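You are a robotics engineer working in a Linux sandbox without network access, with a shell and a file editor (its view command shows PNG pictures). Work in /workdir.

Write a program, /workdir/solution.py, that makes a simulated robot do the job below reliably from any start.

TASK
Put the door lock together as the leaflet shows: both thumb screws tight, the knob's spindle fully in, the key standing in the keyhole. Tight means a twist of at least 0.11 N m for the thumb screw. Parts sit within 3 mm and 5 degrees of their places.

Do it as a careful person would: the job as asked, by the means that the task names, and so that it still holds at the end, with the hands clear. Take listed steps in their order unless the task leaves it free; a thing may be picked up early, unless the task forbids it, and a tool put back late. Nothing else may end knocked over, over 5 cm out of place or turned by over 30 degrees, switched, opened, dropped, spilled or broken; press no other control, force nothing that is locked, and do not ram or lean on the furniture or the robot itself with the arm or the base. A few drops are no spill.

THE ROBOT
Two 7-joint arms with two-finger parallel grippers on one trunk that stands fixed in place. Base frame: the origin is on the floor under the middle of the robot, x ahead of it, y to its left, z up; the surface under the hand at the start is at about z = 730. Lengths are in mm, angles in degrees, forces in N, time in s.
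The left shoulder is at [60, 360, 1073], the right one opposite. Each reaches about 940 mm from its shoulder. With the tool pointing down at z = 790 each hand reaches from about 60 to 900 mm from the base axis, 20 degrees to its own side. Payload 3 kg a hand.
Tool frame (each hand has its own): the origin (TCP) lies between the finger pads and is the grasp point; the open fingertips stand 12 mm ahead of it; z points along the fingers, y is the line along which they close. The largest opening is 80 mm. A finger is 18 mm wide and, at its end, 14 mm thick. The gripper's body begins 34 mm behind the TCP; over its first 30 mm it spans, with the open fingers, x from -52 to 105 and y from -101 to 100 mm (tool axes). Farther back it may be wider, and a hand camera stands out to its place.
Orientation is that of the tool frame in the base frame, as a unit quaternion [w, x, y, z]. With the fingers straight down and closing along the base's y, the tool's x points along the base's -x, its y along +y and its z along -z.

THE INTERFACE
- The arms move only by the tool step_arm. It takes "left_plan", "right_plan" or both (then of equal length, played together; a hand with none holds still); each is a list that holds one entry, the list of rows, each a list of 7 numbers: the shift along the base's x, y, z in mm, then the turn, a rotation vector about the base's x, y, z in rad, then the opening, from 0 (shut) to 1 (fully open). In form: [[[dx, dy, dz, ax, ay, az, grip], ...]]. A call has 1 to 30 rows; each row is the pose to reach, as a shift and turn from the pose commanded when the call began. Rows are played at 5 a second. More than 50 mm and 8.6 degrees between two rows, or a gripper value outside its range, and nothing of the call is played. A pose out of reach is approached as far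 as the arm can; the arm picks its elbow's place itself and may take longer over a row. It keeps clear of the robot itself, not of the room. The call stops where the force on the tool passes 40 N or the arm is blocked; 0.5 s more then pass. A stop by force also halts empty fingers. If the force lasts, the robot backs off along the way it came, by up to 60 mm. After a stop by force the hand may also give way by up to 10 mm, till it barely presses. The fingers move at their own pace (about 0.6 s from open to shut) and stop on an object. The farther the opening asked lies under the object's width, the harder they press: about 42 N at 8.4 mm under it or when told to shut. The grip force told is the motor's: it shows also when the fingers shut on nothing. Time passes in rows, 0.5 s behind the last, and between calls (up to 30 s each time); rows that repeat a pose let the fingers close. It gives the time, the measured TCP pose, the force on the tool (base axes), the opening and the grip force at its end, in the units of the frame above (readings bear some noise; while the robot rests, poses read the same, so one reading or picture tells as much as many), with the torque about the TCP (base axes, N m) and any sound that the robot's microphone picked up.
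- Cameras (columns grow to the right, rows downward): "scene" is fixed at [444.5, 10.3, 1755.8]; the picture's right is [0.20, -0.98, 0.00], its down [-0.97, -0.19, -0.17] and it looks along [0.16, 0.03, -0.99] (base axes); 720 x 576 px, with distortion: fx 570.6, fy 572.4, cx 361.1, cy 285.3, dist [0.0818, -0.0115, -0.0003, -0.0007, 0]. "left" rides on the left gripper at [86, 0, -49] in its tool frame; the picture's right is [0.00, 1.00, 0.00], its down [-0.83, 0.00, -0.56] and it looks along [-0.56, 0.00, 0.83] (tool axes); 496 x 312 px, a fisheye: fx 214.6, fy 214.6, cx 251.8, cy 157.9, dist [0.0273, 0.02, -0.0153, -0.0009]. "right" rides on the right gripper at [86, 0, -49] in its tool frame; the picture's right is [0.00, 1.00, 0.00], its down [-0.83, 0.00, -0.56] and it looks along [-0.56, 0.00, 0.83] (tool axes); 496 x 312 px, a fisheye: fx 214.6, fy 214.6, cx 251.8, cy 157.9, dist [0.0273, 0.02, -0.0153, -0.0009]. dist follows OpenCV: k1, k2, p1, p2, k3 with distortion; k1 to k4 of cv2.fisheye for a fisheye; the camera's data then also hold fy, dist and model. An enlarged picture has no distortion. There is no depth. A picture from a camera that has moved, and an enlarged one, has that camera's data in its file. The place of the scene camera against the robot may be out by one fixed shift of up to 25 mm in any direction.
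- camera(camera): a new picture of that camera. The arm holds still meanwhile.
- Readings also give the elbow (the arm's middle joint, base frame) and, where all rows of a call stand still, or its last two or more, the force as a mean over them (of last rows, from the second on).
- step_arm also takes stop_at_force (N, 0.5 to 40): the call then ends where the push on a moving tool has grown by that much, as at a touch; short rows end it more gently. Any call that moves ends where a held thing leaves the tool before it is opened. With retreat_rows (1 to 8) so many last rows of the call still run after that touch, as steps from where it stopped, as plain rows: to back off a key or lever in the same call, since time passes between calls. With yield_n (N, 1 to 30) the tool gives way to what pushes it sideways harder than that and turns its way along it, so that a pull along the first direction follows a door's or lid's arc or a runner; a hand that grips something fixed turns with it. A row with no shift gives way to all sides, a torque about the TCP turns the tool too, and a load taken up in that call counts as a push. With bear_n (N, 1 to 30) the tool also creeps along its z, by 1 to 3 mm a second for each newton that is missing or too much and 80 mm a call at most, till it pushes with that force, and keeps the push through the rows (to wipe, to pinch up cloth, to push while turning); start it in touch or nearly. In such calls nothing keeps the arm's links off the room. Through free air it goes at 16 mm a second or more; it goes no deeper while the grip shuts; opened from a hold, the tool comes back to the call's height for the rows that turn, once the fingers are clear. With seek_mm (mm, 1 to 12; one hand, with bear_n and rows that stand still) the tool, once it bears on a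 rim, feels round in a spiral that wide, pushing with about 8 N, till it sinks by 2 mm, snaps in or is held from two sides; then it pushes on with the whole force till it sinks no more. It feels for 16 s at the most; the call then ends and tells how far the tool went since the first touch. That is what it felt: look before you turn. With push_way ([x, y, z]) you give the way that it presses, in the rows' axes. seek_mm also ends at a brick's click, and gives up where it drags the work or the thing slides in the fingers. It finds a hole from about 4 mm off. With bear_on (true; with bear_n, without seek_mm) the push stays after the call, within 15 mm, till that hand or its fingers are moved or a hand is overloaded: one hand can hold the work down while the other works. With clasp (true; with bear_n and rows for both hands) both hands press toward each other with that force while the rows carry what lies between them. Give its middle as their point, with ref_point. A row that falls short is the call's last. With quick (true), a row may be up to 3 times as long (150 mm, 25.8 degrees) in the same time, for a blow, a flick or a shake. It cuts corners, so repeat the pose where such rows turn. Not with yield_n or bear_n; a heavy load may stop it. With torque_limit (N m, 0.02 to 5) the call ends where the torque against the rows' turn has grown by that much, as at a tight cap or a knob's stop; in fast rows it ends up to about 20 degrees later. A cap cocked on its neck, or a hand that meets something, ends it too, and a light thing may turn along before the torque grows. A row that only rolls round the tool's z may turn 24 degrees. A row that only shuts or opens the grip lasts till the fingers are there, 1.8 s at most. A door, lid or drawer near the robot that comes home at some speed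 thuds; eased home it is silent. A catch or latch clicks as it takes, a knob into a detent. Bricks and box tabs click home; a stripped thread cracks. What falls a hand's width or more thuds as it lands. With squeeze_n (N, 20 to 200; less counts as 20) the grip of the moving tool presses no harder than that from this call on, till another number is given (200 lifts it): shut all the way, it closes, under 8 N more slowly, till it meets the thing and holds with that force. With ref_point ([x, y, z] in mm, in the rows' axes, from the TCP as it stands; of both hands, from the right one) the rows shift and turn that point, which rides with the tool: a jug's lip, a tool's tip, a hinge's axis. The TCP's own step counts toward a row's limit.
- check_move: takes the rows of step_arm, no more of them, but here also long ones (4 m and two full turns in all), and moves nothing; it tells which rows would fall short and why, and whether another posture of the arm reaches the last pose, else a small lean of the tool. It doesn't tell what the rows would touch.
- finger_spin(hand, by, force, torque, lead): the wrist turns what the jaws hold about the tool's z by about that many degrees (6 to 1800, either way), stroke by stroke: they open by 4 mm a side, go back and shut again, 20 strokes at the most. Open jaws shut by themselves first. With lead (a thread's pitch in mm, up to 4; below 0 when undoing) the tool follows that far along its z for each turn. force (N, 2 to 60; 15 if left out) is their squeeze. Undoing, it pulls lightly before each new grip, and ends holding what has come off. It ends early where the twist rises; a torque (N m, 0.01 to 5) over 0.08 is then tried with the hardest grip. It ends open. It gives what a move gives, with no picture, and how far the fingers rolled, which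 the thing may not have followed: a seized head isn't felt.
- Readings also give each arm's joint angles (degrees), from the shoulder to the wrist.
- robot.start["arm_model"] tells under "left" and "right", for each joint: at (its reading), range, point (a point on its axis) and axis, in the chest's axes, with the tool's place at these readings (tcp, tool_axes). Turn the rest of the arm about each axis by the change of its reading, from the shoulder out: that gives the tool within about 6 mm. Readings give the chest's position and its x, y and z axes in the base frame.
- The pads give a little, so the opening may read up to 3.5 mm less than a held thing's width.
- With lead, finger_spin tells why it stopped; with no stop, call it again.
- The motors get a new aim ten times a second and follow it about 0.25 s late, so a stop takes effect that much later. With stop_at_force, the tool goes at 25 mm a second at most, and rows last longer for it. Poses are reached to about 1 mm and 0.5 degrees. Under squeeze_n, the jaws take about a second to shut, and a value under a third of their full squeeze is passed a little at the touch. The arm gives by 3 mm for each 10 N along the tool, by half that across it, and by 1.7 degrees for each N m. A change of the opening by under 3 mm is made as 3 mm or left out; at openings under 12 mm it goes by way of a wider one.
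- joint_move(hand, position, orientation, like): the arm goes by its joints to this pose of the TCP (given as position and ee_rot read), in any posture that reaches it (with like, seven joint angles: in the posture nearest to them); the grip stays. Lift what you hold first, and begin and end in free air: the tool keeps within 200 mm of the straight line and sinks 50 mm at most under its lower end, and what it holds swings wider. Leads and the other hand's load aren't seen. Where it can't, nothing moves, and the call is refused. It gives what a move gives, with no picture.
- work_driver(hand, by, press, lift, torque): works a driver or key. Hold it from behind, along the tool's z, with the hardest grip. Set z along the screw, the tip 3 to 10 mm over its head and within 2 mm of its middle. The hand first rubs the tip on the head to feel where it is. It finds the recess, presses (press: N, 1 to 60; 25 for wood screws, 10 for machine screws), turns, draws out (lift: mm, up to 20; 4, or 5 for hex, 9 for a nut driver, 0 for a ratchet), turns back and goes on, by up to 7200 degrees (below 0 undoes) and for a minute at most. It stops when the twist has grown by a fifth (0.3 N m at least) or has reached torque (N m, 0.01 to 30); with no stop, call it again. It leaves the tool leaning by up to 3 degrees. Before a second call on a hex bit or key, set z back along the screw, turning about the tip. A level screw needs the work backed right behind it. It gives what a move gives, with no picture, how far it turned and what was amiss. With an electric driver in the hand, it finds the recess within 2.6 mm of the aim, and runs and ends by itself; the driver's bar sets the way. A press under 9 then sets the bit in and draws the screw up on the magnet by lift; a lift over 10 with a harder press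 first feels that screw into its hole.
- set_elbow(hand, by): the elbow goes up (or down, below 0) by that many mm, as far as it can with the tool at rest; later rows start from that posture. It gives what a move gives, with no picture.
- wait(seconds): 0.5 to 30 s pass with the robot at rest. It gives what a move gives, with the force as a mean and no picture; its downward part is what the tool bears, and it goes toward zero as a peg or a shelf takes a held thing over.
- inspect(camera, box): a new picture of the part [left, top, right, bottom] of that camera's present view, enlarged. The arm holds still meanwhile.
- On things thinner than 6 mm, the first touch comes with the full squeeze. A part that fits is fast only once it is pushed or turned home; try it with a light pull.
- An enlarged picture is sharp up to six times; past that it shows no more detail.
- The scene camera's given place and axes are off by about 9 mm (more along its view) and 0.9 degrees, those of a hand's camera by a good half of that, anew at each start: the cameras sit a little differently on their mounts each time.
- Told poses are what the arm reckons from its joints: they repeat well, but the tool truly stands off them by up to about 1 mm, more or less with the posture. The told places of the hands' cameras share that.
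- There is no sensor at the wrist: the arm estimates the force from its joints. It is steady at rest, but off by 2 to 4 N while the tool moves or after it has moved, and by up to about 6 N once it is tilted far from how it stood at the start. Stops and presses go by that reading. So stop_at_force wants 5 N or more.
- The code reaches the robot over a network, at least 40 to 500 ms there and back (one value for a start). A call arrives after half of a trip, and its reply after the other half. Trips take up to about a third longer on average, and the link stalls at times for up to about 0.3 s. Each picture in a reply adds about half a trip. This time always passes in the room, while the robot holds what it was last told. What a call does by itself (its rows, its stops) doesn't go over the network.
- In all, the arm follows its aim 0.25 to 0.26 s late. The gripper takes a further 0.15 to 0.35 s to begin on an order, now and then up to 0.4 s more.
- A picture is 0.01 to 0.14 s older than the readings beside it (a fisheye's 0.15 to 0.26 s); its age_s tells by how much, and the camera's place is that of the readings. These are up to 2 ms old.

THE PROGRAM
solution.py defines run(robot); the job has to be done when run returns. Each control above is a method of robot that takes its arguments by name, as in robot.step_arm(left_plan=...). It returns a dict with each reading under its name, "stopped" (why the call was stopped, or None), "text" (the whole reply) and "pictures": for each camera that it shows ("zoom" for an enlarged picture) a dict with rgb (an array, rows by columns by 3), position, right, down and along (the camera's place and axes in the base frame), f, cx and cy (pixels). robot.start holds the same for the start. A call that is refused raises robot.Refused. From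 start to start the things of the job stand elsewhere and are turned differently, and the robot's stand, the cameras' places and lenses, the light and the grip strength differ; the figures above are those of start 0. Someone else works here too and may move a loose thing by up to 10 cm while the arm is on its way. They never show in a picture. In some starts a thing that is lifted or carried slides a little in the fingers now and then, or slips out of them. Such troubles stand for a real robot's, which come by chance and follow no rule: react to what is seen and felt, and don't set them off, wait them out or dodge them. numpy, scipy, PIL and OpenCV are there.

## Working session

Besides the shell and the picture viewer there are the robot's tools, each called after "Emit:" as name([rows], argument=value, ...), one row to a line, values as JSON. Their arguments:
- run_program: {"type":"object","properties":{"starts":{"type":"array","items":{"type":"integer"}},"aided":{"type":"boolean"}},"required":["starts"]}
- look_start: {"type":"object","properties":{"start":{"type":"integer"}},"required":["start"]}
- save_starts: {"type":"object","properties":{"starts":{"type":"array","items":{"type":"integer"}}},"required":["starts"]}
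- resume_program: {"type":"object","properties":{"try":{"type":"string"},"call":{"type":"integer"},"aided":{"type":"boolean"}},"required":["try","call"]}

Start 0 reads:
t: 0.0
left_position: [575.4, 350.9, 999.6]
left_ee_rot: [0.0, 0.001, 1.0, 0.0]
left_contact_force: [0.0, 0.0, 0.0]
left_torque: [0.0, 0.0, 0.0]
left_grip_width: 79.9
left_gripper_force: 0.0
left_joint angles: [1.3, -0.5, -0.3, 130.4, 0.0, 50.1, 1.0]
left_elbow: [140.1, 359.0, 1390.0]
right_position: [563.4, -171.6, 1010.1]
right_ee_rot: [0.0, 0.0, 1.0, 0.0]
right_contact_force: [0.0, 0.0, 0.0]
right_torque: [0.0, 0.0, 0.0]
right_grip_width: 79.9
right_gripper_force: 0.1
right_joint angles: [15.8, 2.3, 4.8, 125.2, -0.2, 52.5, 20.7]
right_elbow: [149.0, -328.0, 1385.9]
chest position: [0.1, 0.0, 1073.0]
chest axes: [[1.0, -0.0004, 0.0], [0.0004, 1.0, 0.0], [0.0, 0.0, 1.0]]
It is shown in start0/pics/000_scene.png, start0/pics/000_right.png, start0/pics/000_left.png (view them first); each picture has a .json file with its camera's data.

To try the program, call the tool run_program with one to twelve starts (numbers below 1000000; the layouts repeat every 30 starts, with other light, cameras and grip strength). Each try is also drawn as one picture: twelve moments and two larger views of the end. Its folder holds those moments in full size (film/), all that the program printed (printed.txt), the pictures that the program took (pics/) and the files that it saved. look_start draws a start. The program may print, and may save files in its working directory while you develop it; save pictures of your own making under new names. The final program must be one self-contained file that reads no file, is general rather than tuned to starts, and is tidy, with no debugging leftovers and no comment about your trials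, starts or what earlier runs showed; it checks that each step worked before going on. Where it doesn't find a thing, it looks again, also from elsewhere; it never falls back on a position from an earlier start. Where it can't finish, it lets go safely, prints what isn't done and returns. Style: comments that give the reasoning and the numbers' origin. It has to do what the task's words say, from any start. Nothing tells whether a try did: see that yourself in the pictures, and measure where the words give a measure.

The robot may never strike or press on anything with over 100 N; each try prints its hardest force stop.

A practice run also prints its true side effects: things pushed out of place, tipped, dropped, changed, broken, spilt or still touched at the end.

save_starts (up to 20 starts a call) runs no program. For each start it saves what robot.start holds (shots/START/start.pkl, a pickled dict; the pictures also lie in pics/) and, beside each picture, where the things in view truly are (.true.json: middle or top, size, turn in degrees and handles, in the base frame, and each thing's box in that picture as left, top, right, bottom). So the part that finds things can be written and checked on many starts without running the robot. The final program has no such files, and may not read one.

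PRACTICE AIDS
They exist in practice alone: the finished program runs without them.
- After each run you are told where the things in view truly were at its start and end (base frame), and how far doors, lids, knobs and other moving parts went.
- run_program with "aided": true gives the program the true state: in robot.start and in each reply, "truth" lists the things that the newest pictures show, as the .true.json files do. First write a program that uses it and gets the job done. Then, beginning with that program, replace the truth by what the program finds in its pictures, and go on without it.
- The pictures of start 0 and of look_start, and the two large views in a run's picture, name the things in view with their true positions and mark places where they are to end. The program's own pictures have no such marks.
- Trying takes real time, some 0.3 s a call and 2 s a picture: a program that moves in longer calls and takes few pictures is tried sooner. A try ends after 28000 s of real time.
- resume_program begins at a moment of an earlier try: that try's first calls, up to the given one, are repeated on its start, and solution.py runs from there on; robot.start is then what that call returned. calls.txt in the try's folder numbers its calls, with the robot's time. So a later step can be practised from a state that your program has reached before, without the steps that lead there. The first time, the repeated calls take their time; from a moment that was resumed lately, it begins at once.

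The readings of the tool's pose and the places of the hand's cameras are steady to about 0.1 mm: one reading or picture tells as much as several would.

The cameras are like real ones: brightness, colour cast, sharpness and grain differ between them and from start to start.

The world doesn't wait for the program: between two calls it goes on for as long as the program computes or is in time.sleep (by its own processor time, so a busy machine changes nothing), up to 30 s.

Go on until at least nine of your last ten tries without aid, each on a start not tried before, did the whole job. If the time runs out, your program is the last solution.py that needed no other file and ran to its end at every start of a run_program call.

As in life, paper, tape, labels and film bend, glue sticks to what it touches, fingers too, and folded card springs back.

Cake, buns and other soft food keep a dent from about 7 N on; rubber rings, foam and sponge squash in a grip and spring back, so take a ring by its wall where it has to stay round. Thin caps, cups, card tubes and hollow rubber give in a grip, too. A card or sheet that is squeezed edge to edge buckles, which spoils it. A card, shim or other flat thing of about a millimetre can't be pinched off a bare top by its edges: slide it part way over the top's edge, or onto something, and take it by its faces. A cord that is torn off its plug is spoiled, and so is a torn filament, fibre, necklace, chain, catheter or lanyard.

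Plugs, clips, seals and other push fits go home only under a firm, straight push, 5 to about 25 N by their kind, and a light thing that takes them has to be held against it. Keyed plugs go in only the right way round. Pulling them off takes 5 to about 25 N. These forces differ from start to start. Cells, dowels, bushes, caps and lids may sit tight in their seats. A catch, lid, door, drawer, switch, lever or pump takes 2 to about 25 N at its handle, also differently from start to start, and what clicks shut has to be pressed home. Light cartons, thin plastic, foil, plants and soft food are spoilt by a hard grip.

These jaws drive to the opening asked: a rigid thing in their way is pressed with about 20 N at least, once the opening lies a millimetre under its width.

```bash
cd /workdir; ls -laR . | head -60; cat start0/pics/*.json; nproc; free -g; python3 -V
```

```text
.:
total 16
drwxr-xr-x  4 agent agent 4096 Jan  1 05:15 .
drwxr-xr-x 22 root  root  4096 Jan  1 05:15 ..
drwxr-xr-x  2 agent agent 4096 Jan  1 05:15 pics
drwxr-xr-x  3 agent agent 4096 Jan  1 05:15 start0

./pics:
total 8
drwxr-xr-x 2 agent agent 4096 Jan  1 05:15 .
drwxr-xr-x 4 agent agent 4096 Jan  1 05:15 ..

./start0:
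total 12
drwxr-xr-x 3 agent agent 4096 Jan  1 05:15 .
drwxr-xr-x 4 agent agent 4096 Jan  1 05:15 ..
drwxr-xr-x 2 agent agent 4096 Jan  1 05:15 pics

./start0/pics:
total 1052
drwxr-xr-x 2 agent agent   4096 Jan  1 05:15 .
drwxr-xr-x 3 agent agent   4096 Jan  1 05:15 ..
-rw-r--r-- 1 agent agent    268 Jan  1  1970 000_left.json
-rw-r--r-- 1 agent agent 249443 Jan  1  1970 000_left.png
-rw-r--r-- 1 agent agent    268 Jan  1  1970 000_right.json
-rw-r--r-- 1 agent agent 229324 Jan  1  1970 000_right.png
-rw-r--r-- 1 agent agent    274 Jan  1  1970 000_scene.json
-rw-r--r-- 1 agent agent 576274 Jan  1  1970 000_scene.png
{"position": [490.3, 350.6, 1048.6], "right": [0.0008, 1.0, 0.0011], "down": [0.8268, -0.0013, 0.5626], "along": [0.5626, 0.0005, -0.8268], "f": 214.6, "cx": 251.8, "cy": 157.9, "fy": 214.6, "dist": [0.0273, 0.02, -0.0153, -0.0009], "model": "fisheye", "age_s": 0.222}{"position": [477.8, -171.8, 1058.5], "right": [0.0003, 1.0, 0.001], "down": [0.8269, -0.0008, 0.5623], "along": [0.5623, 0.0006, -0.8269], "f": 214.6, "cx": 251.8, "cy": 157.9, "fy": 214.6, "dist": [0.0273, 0.02, -0.0153, -0.0009], "model": "fisheye", "age_s": 0.244}{"position": [444.5, 10.3, 1755.8], "right": [0.1976, -0.9803, 0.0], "down": [-0.9666, -0.1949, -0.1664], "along": [0.1631, 0.0329, -0.9861], "f": 570.6, "cx": 361.1, "cy": 285.3, "fy": 572.4, "dist": [0.0818, -0.0115, -0.0003, -0.0007, 0], "model": "radial", "age_s": 0.02}2
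               total        used        free      shared  buff/cache   available
Mem:               3           0           3           0           0           3
Swap:              0           0           0
Python 3.13.15
```

View /workdir/start0/pics/000_scene.png

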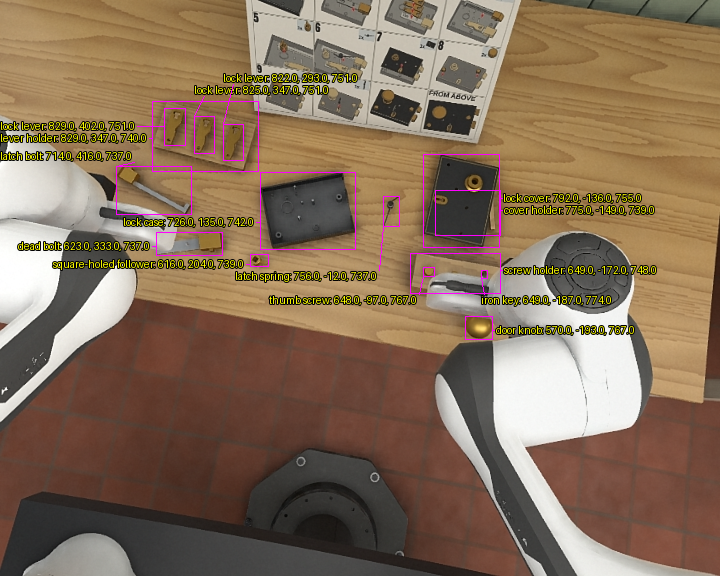

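View /workdir/start0/pics/000_right.png

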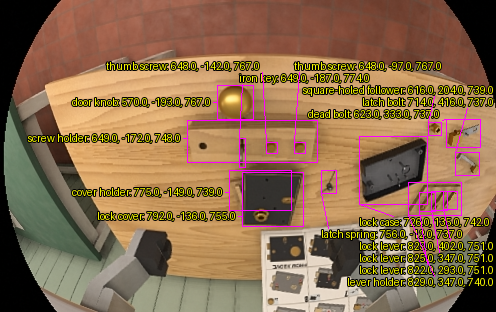

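View /workdir/start0/pics/000_left.png

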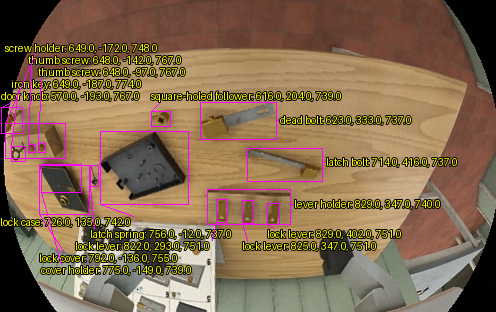

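Emit:
save_starts(starts=[0,1,2,3,4,5,6,7,8,9,10,11,12,13,14,15,16,17,18,19])

```text
shots/0: start.pkl, pics/000_scene.true.json, pics/000_right.true.json, pics/000_left.true.json
shots/1: start.pkl, pics/000_scene.true.json, pics/000_right.true.json, pics/000_left.true.json
shots/2: start.pkl, pics/000_scene.true.json, pics/000_right.true.json, pics/000_left.true.json
shots/3: start.pkl, pics/000_scene.true.json, pics/000_right.true.json, pics/000_left.true.json
shots/4: start.pkl, pics/000_scene.true.json, pics/000_right.true.json, pics/000_left.true.json
shots/5: start.pkl, pics/000_scene.true.json, pics/000_right.true.json, pics/000_left.true.json
shots/6: start.pkl, pics/000_scene.true.json, pics/000_right.true.json, pics/000_left.true.json
shots/7: start.pkl, pics/000_scene.true.json, pics/000_right.true.json, pics/000_left.true.json
shots/8: start.pkl, pics/000_scene.true.json, pics/000_right.true.json, pics/000_left.true.json
shots/9: start.pkl, pics/000_scene.true.json, pics/000_right.true.json, pics/000_left.true.json
shots/10: start.pkl, pics/000_scene.true.json, pics/000_right.true.json, pics/000_left.true.json
shots/11: start.pkl, pics/000_scene.true.json, pics/000_right.true.json, pics/000_left.true.json
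shots/12: start.pkl, pics/000_scene.true.json, pics/000_right.true.json, pics/000_left.true.json
shots/13: start.pkl, pics/000_scene.true.json, pics/000_right.true.json, pics/000_left.true.json
shots/14: start.pkl, pics/000_scene.true.json, pics/000_right.true.json, pics/000_left.true.json
shots/15: start.pkl, pics/000_scene.true.json, pics/000_right.true.json, pics/000_left.true.json
shots/16: start.pkl, pics/000_scene.true.json, pics/000_right.true.json, pics/000_left.true.json
shots/17: start.pkl, pics/000_scene.true.json, pics/000_right.true.json, pics/000_left.true.json
shots/18: start.pkl, pics/000_scene.true.json, pics/000_right.true.json, pics/000_left.true.json
shots/19: start.pkl, pics/000_scene.true.json, pics/000_right.true.json, pics/000_left.true.json
```

Emit:
look_start(start=1)

```text
t: 0.0
left_position: [567.9, 174.3, 998.7]
left_ee_rot: [0.0, 0.001, 1.0, 0.0]
left_contact_force: [0.0, 0.0, 0.0]
left_torque: [0.0, 0.0, 0.0]
left_grip_width: 80.0
left_gripper_force: 0.1
left_joint angles: [13.3, 3.7, 6.8, 125.3, -0.6, 51.0, 20.4]
left_elbow: [157.1, 327.0, 1383.1]
right_position: [570.1, -225.0, 1030.9]
right_ee_rot: [0.001, 0.0, 1.0, 0.0]
right_contact_force: [0.0, 0.0, 0.0]
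right_torque: [0.0, 0.0, 0.0]
right_grip_width: 80.0
right_gripper_force: 0.1
right_joint angles: [8.5, -0.9, 6.3, 125.9, 0.1, 55.0, 14.7]
right_elbow: [135.1, -339.9, 1389.8]
chest position: [0.2, 0.2, 1073.1]
chest axes: [[1.0, -0.0004, 0.0], [0.0004, 1.0, 0.0], [0.0, 0.0, 1.0]]
pictures: runs/002_start1/pics/000_scene.png, runs/002_start1/pics/000_right.png, runs/002_start1/pics/000_left.png
```

```bash
cd /workdir; ls shots/0 shots/0/pics; cat shots/0/pics/000_scene.true.json; echo; python3 -c "
import pickle
d=pickle.load(open('shots/0/start.pkl','rb'))
for k,v in d.items():
    if k=='pictures':
        for c,p in v.items(): print(c,{a:(b.shape if a=='rgb' else b) for a,b in p.items()})
    else: print(k,v)
"; pip list 2>/dev/null
```

```text
shots/0:
pics
start.pkl

shots/0/pics:
000_left.json
000_left.png
000_left.true.json
000_right.json
000_right.png
000_right.true.json
000_scene.json
000_scene.png
000_scene.true.json
{"time_s": 0.0, "things": [{"name": "lock case", "centre": [726.0, 135.0, 742.0], "size": [152.0, 110.0, 24.0], "yaw": -68.0, "tilt": 0, "foot_top_z": [730.0, 754.0], "box": [260, 172, 355, 249]}, {"name": "dead bolt", "centre": [623.0, 333.0, 737.0], "size": [118.0, 32.0, 15.0], "yaw": -72.0, "tilt": 0, "foot_top_z": [730.0, 745.0], "box": [156, 232, 222, 255]}, {"name": "latch bolt", "centre": [714.0, 416.0, 737.0], "size": [144.0, 26.0, 15.0], "yaw": 72.0, "tilt": 0, "foot_top_z": [730.0, 745.0], "box": [116, 166, 191, 214]}, {"name": "square-holed follower", "centre": [616.0, 204.0, 739.0], "size": [19.0, 28.0, 17.0], "yaw": 152.0, "tilt": 0, "foot_top_z": [730.0, 747.0], "box": [250, 254, 268, 266]}, {"name": "latch spring", "centre": [756.0, -12.0, 737.0], "size": [62.0, 24.0, 14.0], "yaw": 150.0, "tilt": 0, "foot_top_z": [730.0, 744.0], "box":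 [383, 196, 399, 226]}, {"name": "lock lever", "centre": [829.0, 402.0, 751.0], "size": [67.0, 22.0, 3.0], "yaw": -4.0, "tilt": 0, "foot_top_z": [750.0, 753.0], "box": [164, 108, 185, 145]}, {"name": "lock lever", "centre": [825.0, 347.0, 751.0], "size": [67.0, 22.0, 3.0], "yaw": -4.0, "tilt": 0, "foot_top_z": [750.0, 753.0], "box": [194, 116, 214, 153]}, {"name": "lock lever", "centre": [822.0, 293.0, 751.0], "size": [67.0, 22.0, 3.0], "yaw": -4.0, "tilt": 0, "foot_top_z": [750.0, 753.0], "box": [223, 124, 243, 160]}, {"name": "lock cover", "centre": [792.0, -136.0, 755.0], "size": [152.0, 110.0, 14.0], "yaw": 177.0, "tilt": 0, "foot_top_z": [748.0, 761.0], "box": [423, 154, 499, 247]}, {"name": "door knob", "centre": [570.0, -193.0, 767.0], "size": [46.0, 46.0, 74.0], "yaw": -126.0, "tilt": 0, "foot_top_z": [730.0, 803.0], "box": [465, 316, 492, 339]}, {"name": "iron key", "centre": [649.0, -187.0, 774.0], "size": [9.0, 27.0, 76.0], "yaw": -90.0, "tilt": 0, "foot_top_z": [736.0, 812.0], "box": [481, 270, 487, 278]}, {"name": "thumb screw", "centre": [648.0, -97.0, 767.0], "size": [16.0, 16.0, 20.0], "yaw": -90.0, "tilt": 0, "foot_top_z": [757.0, 777.0], "box": [423, 267, 434, 276]}, {"name": "thumb screw", "centre": [648.0, -142.0, 767.0], "size": [16.0, 16.0, 20.0], "yaw": -90.0, "tilt": 0, "foot_top_z": [757.0, 777.0]}, {"name": "screw holder", "centre": [649.0, -172.0, 748.0], "size": [200.0, 60.0, 36.0], "yaw": -90.0, "tilt": 0, "foot_top_z": [730.0, 766.0], "box": [410, 253, 500, 293]}, {"name": "cover holder", "centre": [775.0, -149.0, 739.0], "size": [120.0, 80.0, 18.0], "yaw": -78.0, "tilt": 0, "foot_top_z": [730.0, 748.0], "box": [435, 190, 500, 235]}, {"name": "lever holder", "centre": [829.0, 347.0, 740.0], "size": [170.0, 90.0, 20.0], "yaw": -94.0, "tilt":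 0, "foot_top_z": [730.0, 750.0], "box": [152, 101, 258, 171]}]}
stopped None
text t: 0.0
left_position: [575.4, 350.9, 999.6]
left_ee_rot: [0.0, 0.001, 1.0, 0.0]
left_contact_force: [0.0, 0.0, 0.0]
left_torque: [0.0, 0.0, 0.0]
left_grip_width: 79.9
left_gripper_force: 0.0
left_joint angles: [1.3, -0.5, -0.3, 130.4, 0.0, 50.1, 1.0]
left_elbow: [140.1, 359.0, 1390.0]
right_position: [563.4, -171.6, 1010.1]
right_ee_rot: [0.0, 0.0, 1.0, 0.0]
right_contact_force: [0.0, 0.0, 0.0]
right_torque: [0.0, 0.0, 0.0]
right_grip_width: 79.9
right_gripper_force: 0.1
right_joint angles: [15.8, 2.3, 4.8, 125.2, -0.2, 52.5, 20.7]
right_elbow: [149.0, -328.0, 1385.9]
chest position: [0.1, 0.0, 1073.0]
chest axes: [[1.0, -0.0004, 0.0], [0.0004, 1.0, 0.0], [0.0, 0.0, 1.0]]
t 0.0
left_position [575.4, 350.9, 999.6]
left_ee_rot [0.0, 0.001, 1.0, 0.0]
left_contact_force [0.0, 0.0, 0.0]
left_torque [0.0, 0.0, 0.0]
left_grip_width 79.9
left_gripper_force 0.0
left_joint angles [1.3, -0.5, -0.3, 130.4, 0.0, 50.1, 1.0]
left_elbow [140.1, 359.0, 1390.0]
right_position [563.4, -171.6, 1010.1]
right_ee_rot [0.0, 0.0, 1.0, 0.0]
right_contact_force [0.0, 0.0, 0.0]
right_torque [0.0, 0.0, 0.0]
right_grip_width 79.9
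right_gripper_force 0.1
right_joint angles [15.8, 2.3, 4.8, 125.2, -0.2, 52.5, 20.7]
right_elbow [149.0, -328.0, 1385.9]
chest position [0.1, 0.0, 1073.0]
chest axes [[1.0, -0.0004, 0.0], [0.0004, 1.0, 0.0], [0.0, 0.0, 1.0]]
scene {'position': array([ 444.5,   10.3, 1755.8]), 'right': array([ 0.1976, -0.9803,  0.    ]), 'down': array([-0.9666, -0.1949, -0.1664]), 'along': array([ 0.1631,  0.0329, -0.9861]), 'f': 570.6, 'cx': 361.1, 'cy': 285.3, 'fy': 572.4, 'dist': array([ 0.0818, -0.0115, -0.0003, -0.0007,  0.    ]), 'model': 'radial', 'age_s': 0.02, 'rgb': (576, 720, 3)}
right {'position': array([ 477.8, -171.8, 1058.5]), 'right': array([3.e-04, 1.e+00, 1.e-03]), 'down': array([ 8.269e-01, -8.000e-04,  5.623e-01]), 'along': array([ 5.623e-01,  6.000e-04, -8.269e-01]), 'f': 214.6, 'cx': 251.8, 'cy': 157.9, 'fy': 214.6, 'dist': array([ 0.0273,  0.02  , -0.0153, -0.0009]), 'model': 'fisheye', 'age_s': 0.244, 'rgb': (312, 496, 3)}
left {'position': array([ 490.3,  350.6, 1048.6]), 'right': array([8.0e-04, 1.0e+00, 1.1e-03]), 'down': array([ 0.8268, -0.0013,  0.5626]), 'along': array([ 5.626e-01,  5.000e-04, -8.268e-01]), 'f': 214.6, 'cx': 251.8, 'cy': 157.9, 'fy': 214.6, 'dist': array([ 0.0273,  0.02  , -0.0153, -0.0009]), 'model': 'fisheye', 'age_s': 0.222, 'rgb': (312, 496, 3)}
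arm_model {'left': {'at': [1.34, -0.5, -0.34, 130.39, -0.03, 50.1, 0.98], 'range': [[-164.0, 164.0], [-99.0, 99.0], [-164.0, 164.0], [6.0, 174.0], [-164.0, 164.0], [-33.0, 179.0], [-209.0, 119.0]], 'point': [[60.0, 360.0, 0.0], [60.0, 360.0, 0.0], [57.3, 360.1, 316.0], [139.7, 358.6, 316.7], [487.2, 352.6, 133.7], [487.2, 352.6, 133.7], [575.2, 351.0, 26.7]], 'axis': [[0.0, 0.0, -1.0], [0.0234, 0.9997, 0.0], [0.0087, -0.0002, -1.0], [0.0174, 0.9999, -0.0001], [-0.7671, 0.0134, 0.6414], [0.0177, 0.9998, 0.0003], [-0.0001, -0.0003, 1.0]], 'slides': [False, False, False, False, False, False, False], 'tcp': [575.2, 351.1, -73.3], 'tool_axes': [[-1.0, 0.0006, -0.0001], [0.0006, 1.0, 0.0003], [0.0001, 0.0003, -1.0]]}, 'right': {'at': [15.75, 2.26, 4.81, 125.25, -0.22, 52.5, 20.7], 'range': [[-164.0, 164.0], [-99.0, 99.0], [-164.0, 164.0], [6.0, 174.0], [-164.0, 164.0], [-33.0, 179.0], [-209.0, 119.0]], 'point': [[60.0, -360.0, 0.0], [60.0, -360.0, 0.0], [72.0, -356.6, 315.8], [149.2, -327.7, 312.5], [481.3, -202.5, 144.2], [481.3, -202.5, 144.2], [563.6, -171.4, 37.2]], 'axis': [[0.0, 0.0, 1.0], [-0.2715, 0.9624, 0.0], [0.038, 0.0107, 0.9992], [-0.3512, 0.9363, 0.0033], [0.7421, 0.2805, -0.6088], [-0.3533, 0.9355, 0.0003], [-0.0001, 0.0003, -1.0]], 'slides': [False, False, False, False, False, False, False], 'tcp': [563.6, -171.4, -62.8], 'tool_axes': [[-1.0, 0.0001, 0.0001], [0.0001, 1.0, 0.0003], [-0.0001, 0.0003, -1.0]]}}
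```

View /workdir/runs/002_start1/pics/000_scene.png

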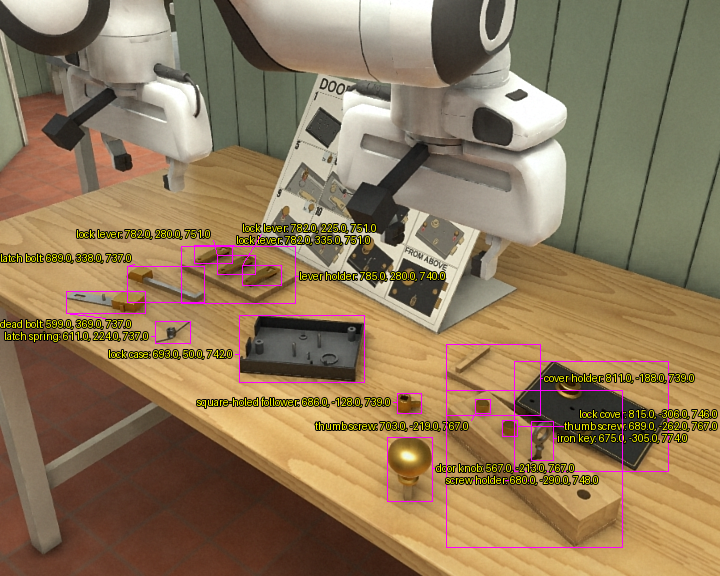

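Emit:
save_starts(starts=[20,21,22,23,24,25,26,27,28,29])

```text
shots/20: start.pkl, pics/000_scene.true.json, pics/000_right.true.json, pics/000_left.true.json
shots/21: start.pkl, pics/000_scene.true.json, pics/000_right.true.json, pics/000_left.true.json
shots/22: start.pkl, pics/000_scene.true.json, pics/000_right.true.json, pics/000_left.true.json
shots/23: start.pkl, pics/000_scene.true.json, pics/000_right.true.json, pics/000_left.true.json
shots/24: start.pkl, pics/000_scene.true.json, pics/000_right.true.json, pics/000_left.true.json
shots/25: start.pkl, pics/000_scene.true.json, pics/000_right.true.json, pics/000_left.true.json
shots/26: start.pkl, pics/000_scene.true.json, pics/000_right.true.json, pics/000_left.true.json
shots/27: start.pkl, pics/000_scene.true.json, pics/000_right.true.json, pics/000_left.true.json
shots/28: start.pkl, pics/000_scene.true.json, pics/000_right.true.json, pics/000_left.true.json
shots/29: start.pkl, pics/000_scene.true.json, pics/000_right.true.json, pics/000_left.true.json
```

```bash
cd /workdir; mkdir -p dev out; cat > dev/montage.py <<'E'
import sys,cv2,numpy as np
def montage(ims,cols,scale=1.0):
    ims=[cv2.resize(i,None,fx=scale,fy=scale,interpolation=cv2.INTER_AREA if scale<1 else cv2.INTER_CUBIC) for i in ims]
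    h=max(i.shape[0] for i in ims);w=max(i.shape[1] for i in ims)
    rows=(len(ims)+cols-1)//cols
    out=np.zeros((rows*h,cols*w,3),np.uint8)
    for k,i in enumerate(ims):
        out[k//cols*h:k//cols*h+i.shape[0],k%cols*w:k%cols*w+i.shape[1]]=i
    return out
if __name__=='__main__':
    o,cols,sc=sys.argv[1],int(sys.argv[2]),float(sys.argv[3])
    cv2.imwrite(o,montage([cv2.imread(f) for f in sys.argv[4:]],cols,sc))
E
python3 - <<'E'
import pickle,json,sys,cv2,numpy as np
sys.path.insert(0,'dev')
from montage import montage
ims=[]
for s in range(30):
    d=pickle.load(open(f'shots/{s}/start.pkl','rb'))
    im=d['pictures']['scene']['rgb'][:,:,::-1].copy()
    cv2.putText(im,str(s),(10,40),0,1.3,(0,255,255),3)
    ims.append(im)
    p=d['pictures']['scene']
    print(s,p['position'],p['along'],p['f'],im.shape,d['left_position'],d['right_position'],d['chest position'], d['pictures']['left']['rgb'].shape, d['pictures']['left']['f'],d['pictures']['right']['f'],d['pictures']['left'].get('model'))
cv2.imwrite('out/m0.png',montage(ims[:12],4,0.66))
cv2.imwrite('out/m1.png',montage(ims[12:24],4,0.66))
cv2.imwrite('out/m2.png',montage(ims[24:],3,0.8))
E
```

```text
0 [ 444.5   10.3 1755.8] [ 0.1631  0.0329 -0.9861] 570.6 (576, 720, 3) [575.4, 350.9, 999.6] [563.4, -171.6, 1010.1] [0.1, 0.0, 1073.0] (312, 496, 3) 214.6 214.6 fisheye
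1 [  67.6 -529.2 1324. ] [ 0.6752  0.5417 -0.5006] 750.6 (576, 720, 3) [567.9, 174.3, 998.7] [570.1, -225.0, 1030.9] [0.2, 0.2, 1073.1] (312, 496, 3) 214.6 214.6 fisheye
2 [ 306.9   39.3 1684.7] [ 0.3701 -0.0377 -0.9282] 686.2 (576, 720, 3) [527.0, 206.4, 1036.6] [578.4, -211.4, 1026.7] [0.0, 0.1, 1072.8] (312, 496, 3) 214.6 214.6 fisheye
3 [ 590.3  704.7 1534.8] [ 0.1055 -0.646  -0.756 ] 457.5 (576, 720, 3) [517.0, 234.1, 1010.6] [612.1, -178.4, 991.6] [0.1, 0.1, 1073.1] (312, 496, 3) 214.6 214.6 fisheye
4 [ 430.4  736.7 1653. ] [ 0.2648 -0.6827 -0.6811] 708.6 (576, 720, 3) [397.7, 609.1, 971.9] [502.5, -245.3, 1009.7] [-0.1, 0.0, 1073.1] (312, 496, 3) 214.6 214.6 fisheye
5 [ 385.8 -648.8 1529.1] [ 0.2688  0.6125 -0.7433] 609.2 (576, 720, 3) [591.6, 200.6, 1054.5] [444.6, -287.6, 996.5] [-0.0, 0.1, 1072.9] (312, 496, 3) 214.6 214.6 fisheye
6 [ 549.1 1043.8 1664.7] [ 0.155  -0.75   -0.6431] 765.4 (576, 720, 3) [448.5, 297.5, 1005.7] [636.1, -160.3, 998.3] [0.0, 0.1, 1073.1] (312, 496, 3) 214.6 214.6 fisheye
7 [ 471.2 -156.3 1795.8] [ 0.2032  0.2157 -0.9551] 662.3 (576, 720, 3) [518.5, 168.2, 1041.3] [573.0, -310.9, 969.5] [-0.0, -0.1, 1073.0] (312, 496, 3) 214.6 214.6 fisheye
8 [ 306.9 -862.5 1115.8] [ 0.3877  0.8662 -0.3153] 765.4 (576, 720, 3) [541.9, 265.8, 983.1] [627.4, -259.4, 981.0] [-0.2, -0.0, 1073.1] (312, 496, 3) 214.6 214.6 fisheye
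9 [ 320.  -992.1 1505. ] [ 0.3064  0.7881 -0.5339] 765.4 (576, 720, 3) [618.8, 253.7, 983.7] [576.9, -213.6, 1044.3] [-0.2, -0.1, 1073.2] (312, 496, 3) 214.6 214.6 fisheye
10 [ 552.   655.7 1411.6] [ 0.1863 -0.7513 -0.6332] 572.2 (576, 720, 3) [532.5, 184.7, 1051.6] [470.9, -229.6, 1074.2] [0.0, -0.1, 1073.0] (312, 496, 3) 214.6 214.6 fisheye
11 [ 632.2 -798.7 1403.3] [-0.0818  0.7969 -0.5986] 649.5 (576, 720, 3) [539.4, 291.3, 1008.0] [658.1, -218.1, 973.2] [0.1, 0.1, 1073.1] (312, 496, 3) 214.6 214.6 fisheye
12 [ 413.6  182.3 1742.1] [ 0.3022 -0.2016 -0.9317] 765.4 (576, 720, 3) [478.7, 193.3, 983.3] [511.8, -230.1, 970.3] [-0.1, -0.0, 1072.9] (312, 496, 3) 214.6 214.6 fisheye
13 [ 523.5  596.5 1566.4] [ 0.2271 -0.5793 -0.7829] 515.8 (576, 720, 3) [491.6, 252.3, 1040.6] [606.8, -223.1, 1043.0] [-0.1, -0.0, 1073.1] (312, 496, 3) 214.6 214.6 fisheye
14 [ 406.9 -821.9 1415.1] [ 0.2684  0.723  -0.6366] 610.0 (576, 720, 3) [507.2, 154.6, 1023.1] [495.1, -303.9, 968.3] [-0.1, -0.1, 1073.2] (312, 496, 3) 214.6 214.6 fisheye
15 [  17.7  881.9 1601.9] [ 0.5179 -0.5704 -0.6375] 765.4 (576, 720, 3) [547.3, 298.0, 1051.5] [609.4, -212.4, 1045.1] [0.0, -0.2, 1072.9] (312, 496, 3) 214.6 214.6 fisheye
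16 [ -72.7 -232.  1402.9] [ 0.7945  0.2791 -0.5394] 765.4 (576, 720, 3) [459.3, 233.5, 1042.7] [658.1, -221.4, 985.1] [0.1, 0.0, 1073.0] (312, 496, 3) 214.6 214.6 fisheye
17 [ 375.3   19.9 1764.7] [ 0.357   0.0181 -0.9339] 765.4 (576, 720, 3) [501.6, 171.1, 1073.2] [578.7, -284.9, 983.5] [-0.1, -0.1, 1073.0] (312, 496, 3) 214.6 214.6 fisheye
18 [ 416.2  111.1 1744.5] [ 0.2488 -0.1464 -0.9574] 679.1 (576, 720, 3) [495.4, 172.3, 1022.4] [589.6, -255.4, 1016.2] [0.2, -0.1, 1072.9] (312, 496, 3) 214.6 214.6 fisheye
19 [ 534.5  686.9 1595.8] [ 0.259  -0.5288 -0.8083] 460.6 (576, 720, 3) [491.6, 349.9, 974.4] [585.0, -95.6, 982.9] [0.1, -0.1, 1073.1] (312, 496, 3) 214.6 214.6 fisheye
20 [ 505.3  688.3 1451.6] [ 0.1636 -0.6823 -0.7125] 636.7 (576, 720, 3) [447.4, 279.3, 1072.1] [632.6, -121.4, 973.2] [0.1, 0.0, 1073.1] (312, 496, 3) 214.6 214.6 fisheye
21 [ 377.8 1096.5 1873.3] [ 0.2161 -0.7158 -0.664 ] 765.4 (576, 720, 3) [461.2, 723.2, 969.9] [536.8, -193.2, 1018.3] [-0.1, -0.0, 1072.9] (312, 496, 3) 214.6 214.6 fisheye
22 [ 477.9  117.6 1698.3] [ 0.1263 -0.2382 -0.963 ] 592.5 (576, 720, 3) [480.0, 65.0, 1010.4] [566.0, -324.3, 1036.0] [0.0, 0.2, 1073.0] (312, 496, 3) 214.6 214.6 fisheye
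23 [ 186.3 1100.9 1579.9] [ 0.3347 -0.7477 -0.5735] 765.4 (576, 720, 3) [570.6, 238.5, 1045.5] [560.8, -234.1, 976.3] [0.1, 0.1, 1073.1] (312, 496, 3) 214.6 214.6 fisheye
24 [ 378.7 -736.8 1423.5] [ 0.2658  0.7235 -0.6371] 608.5 (576, 720, 3) [649.3, 224.2, 975.6] [444.9, -294.0, 1051.9] [-0.1, 0.1, 1073.0] (312, 496, 3) 214.6 214.6 fisheye
25 [ 309.5 1401.7 1857.7] [ 0.2044 -0.7595 -0.6176] 765.4 (576, 720, 3) [458.8, 312.0, 1046.6] [657.9, -106.7, 1045.2] [-0.0, -0.0, 1073.0] (312, 496, 3) 214.6 214.6 fisheye
26 [ 486.3  -95.4 1802.8] [ 0.1636  0.0339 -0.9859] 652.1 (576, 720, 3) [532.4, 277.2, 1024.2] [585.9, -307.4, 1025.0] [0.0, 0.1, 1073.2] (312, 496, 3) 214.6 214.6 fisheye
27 [ 597.1  703.  1372.2] [ 0.0973 -0.8002 -0.5918] 528.7 (576, 720, 3) [468.2, 232.5, 1042.8] [499.1, -239.4, 1010.2] [0.0, 0.1, 1073.0] (312, 496, 3) 214.6 214.6 fisheye
28 [ 546.3  785.7 1446.6] [ 0.2433 -0.6915 -0.6802] 606.7 (576, 720, 3) [460.7, 235.8, 1040.2] [608.3, -232.6, 1000.8] [-0.1, -0.1, 1073.1] (312, 496, 3) 214.6 214.6 fisheye
29 [  65.6  620.5 1337.5] [ 0.6429 -0.5634 -0.519 ] 765.4 (576, 720, 3) [584.7, 266.8, 1009.7] [566.6, -217.9, 1036.4] [0.0, -0.1, 1073.0] (312, 496, 3) 214.6 214.6 fisheye
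```

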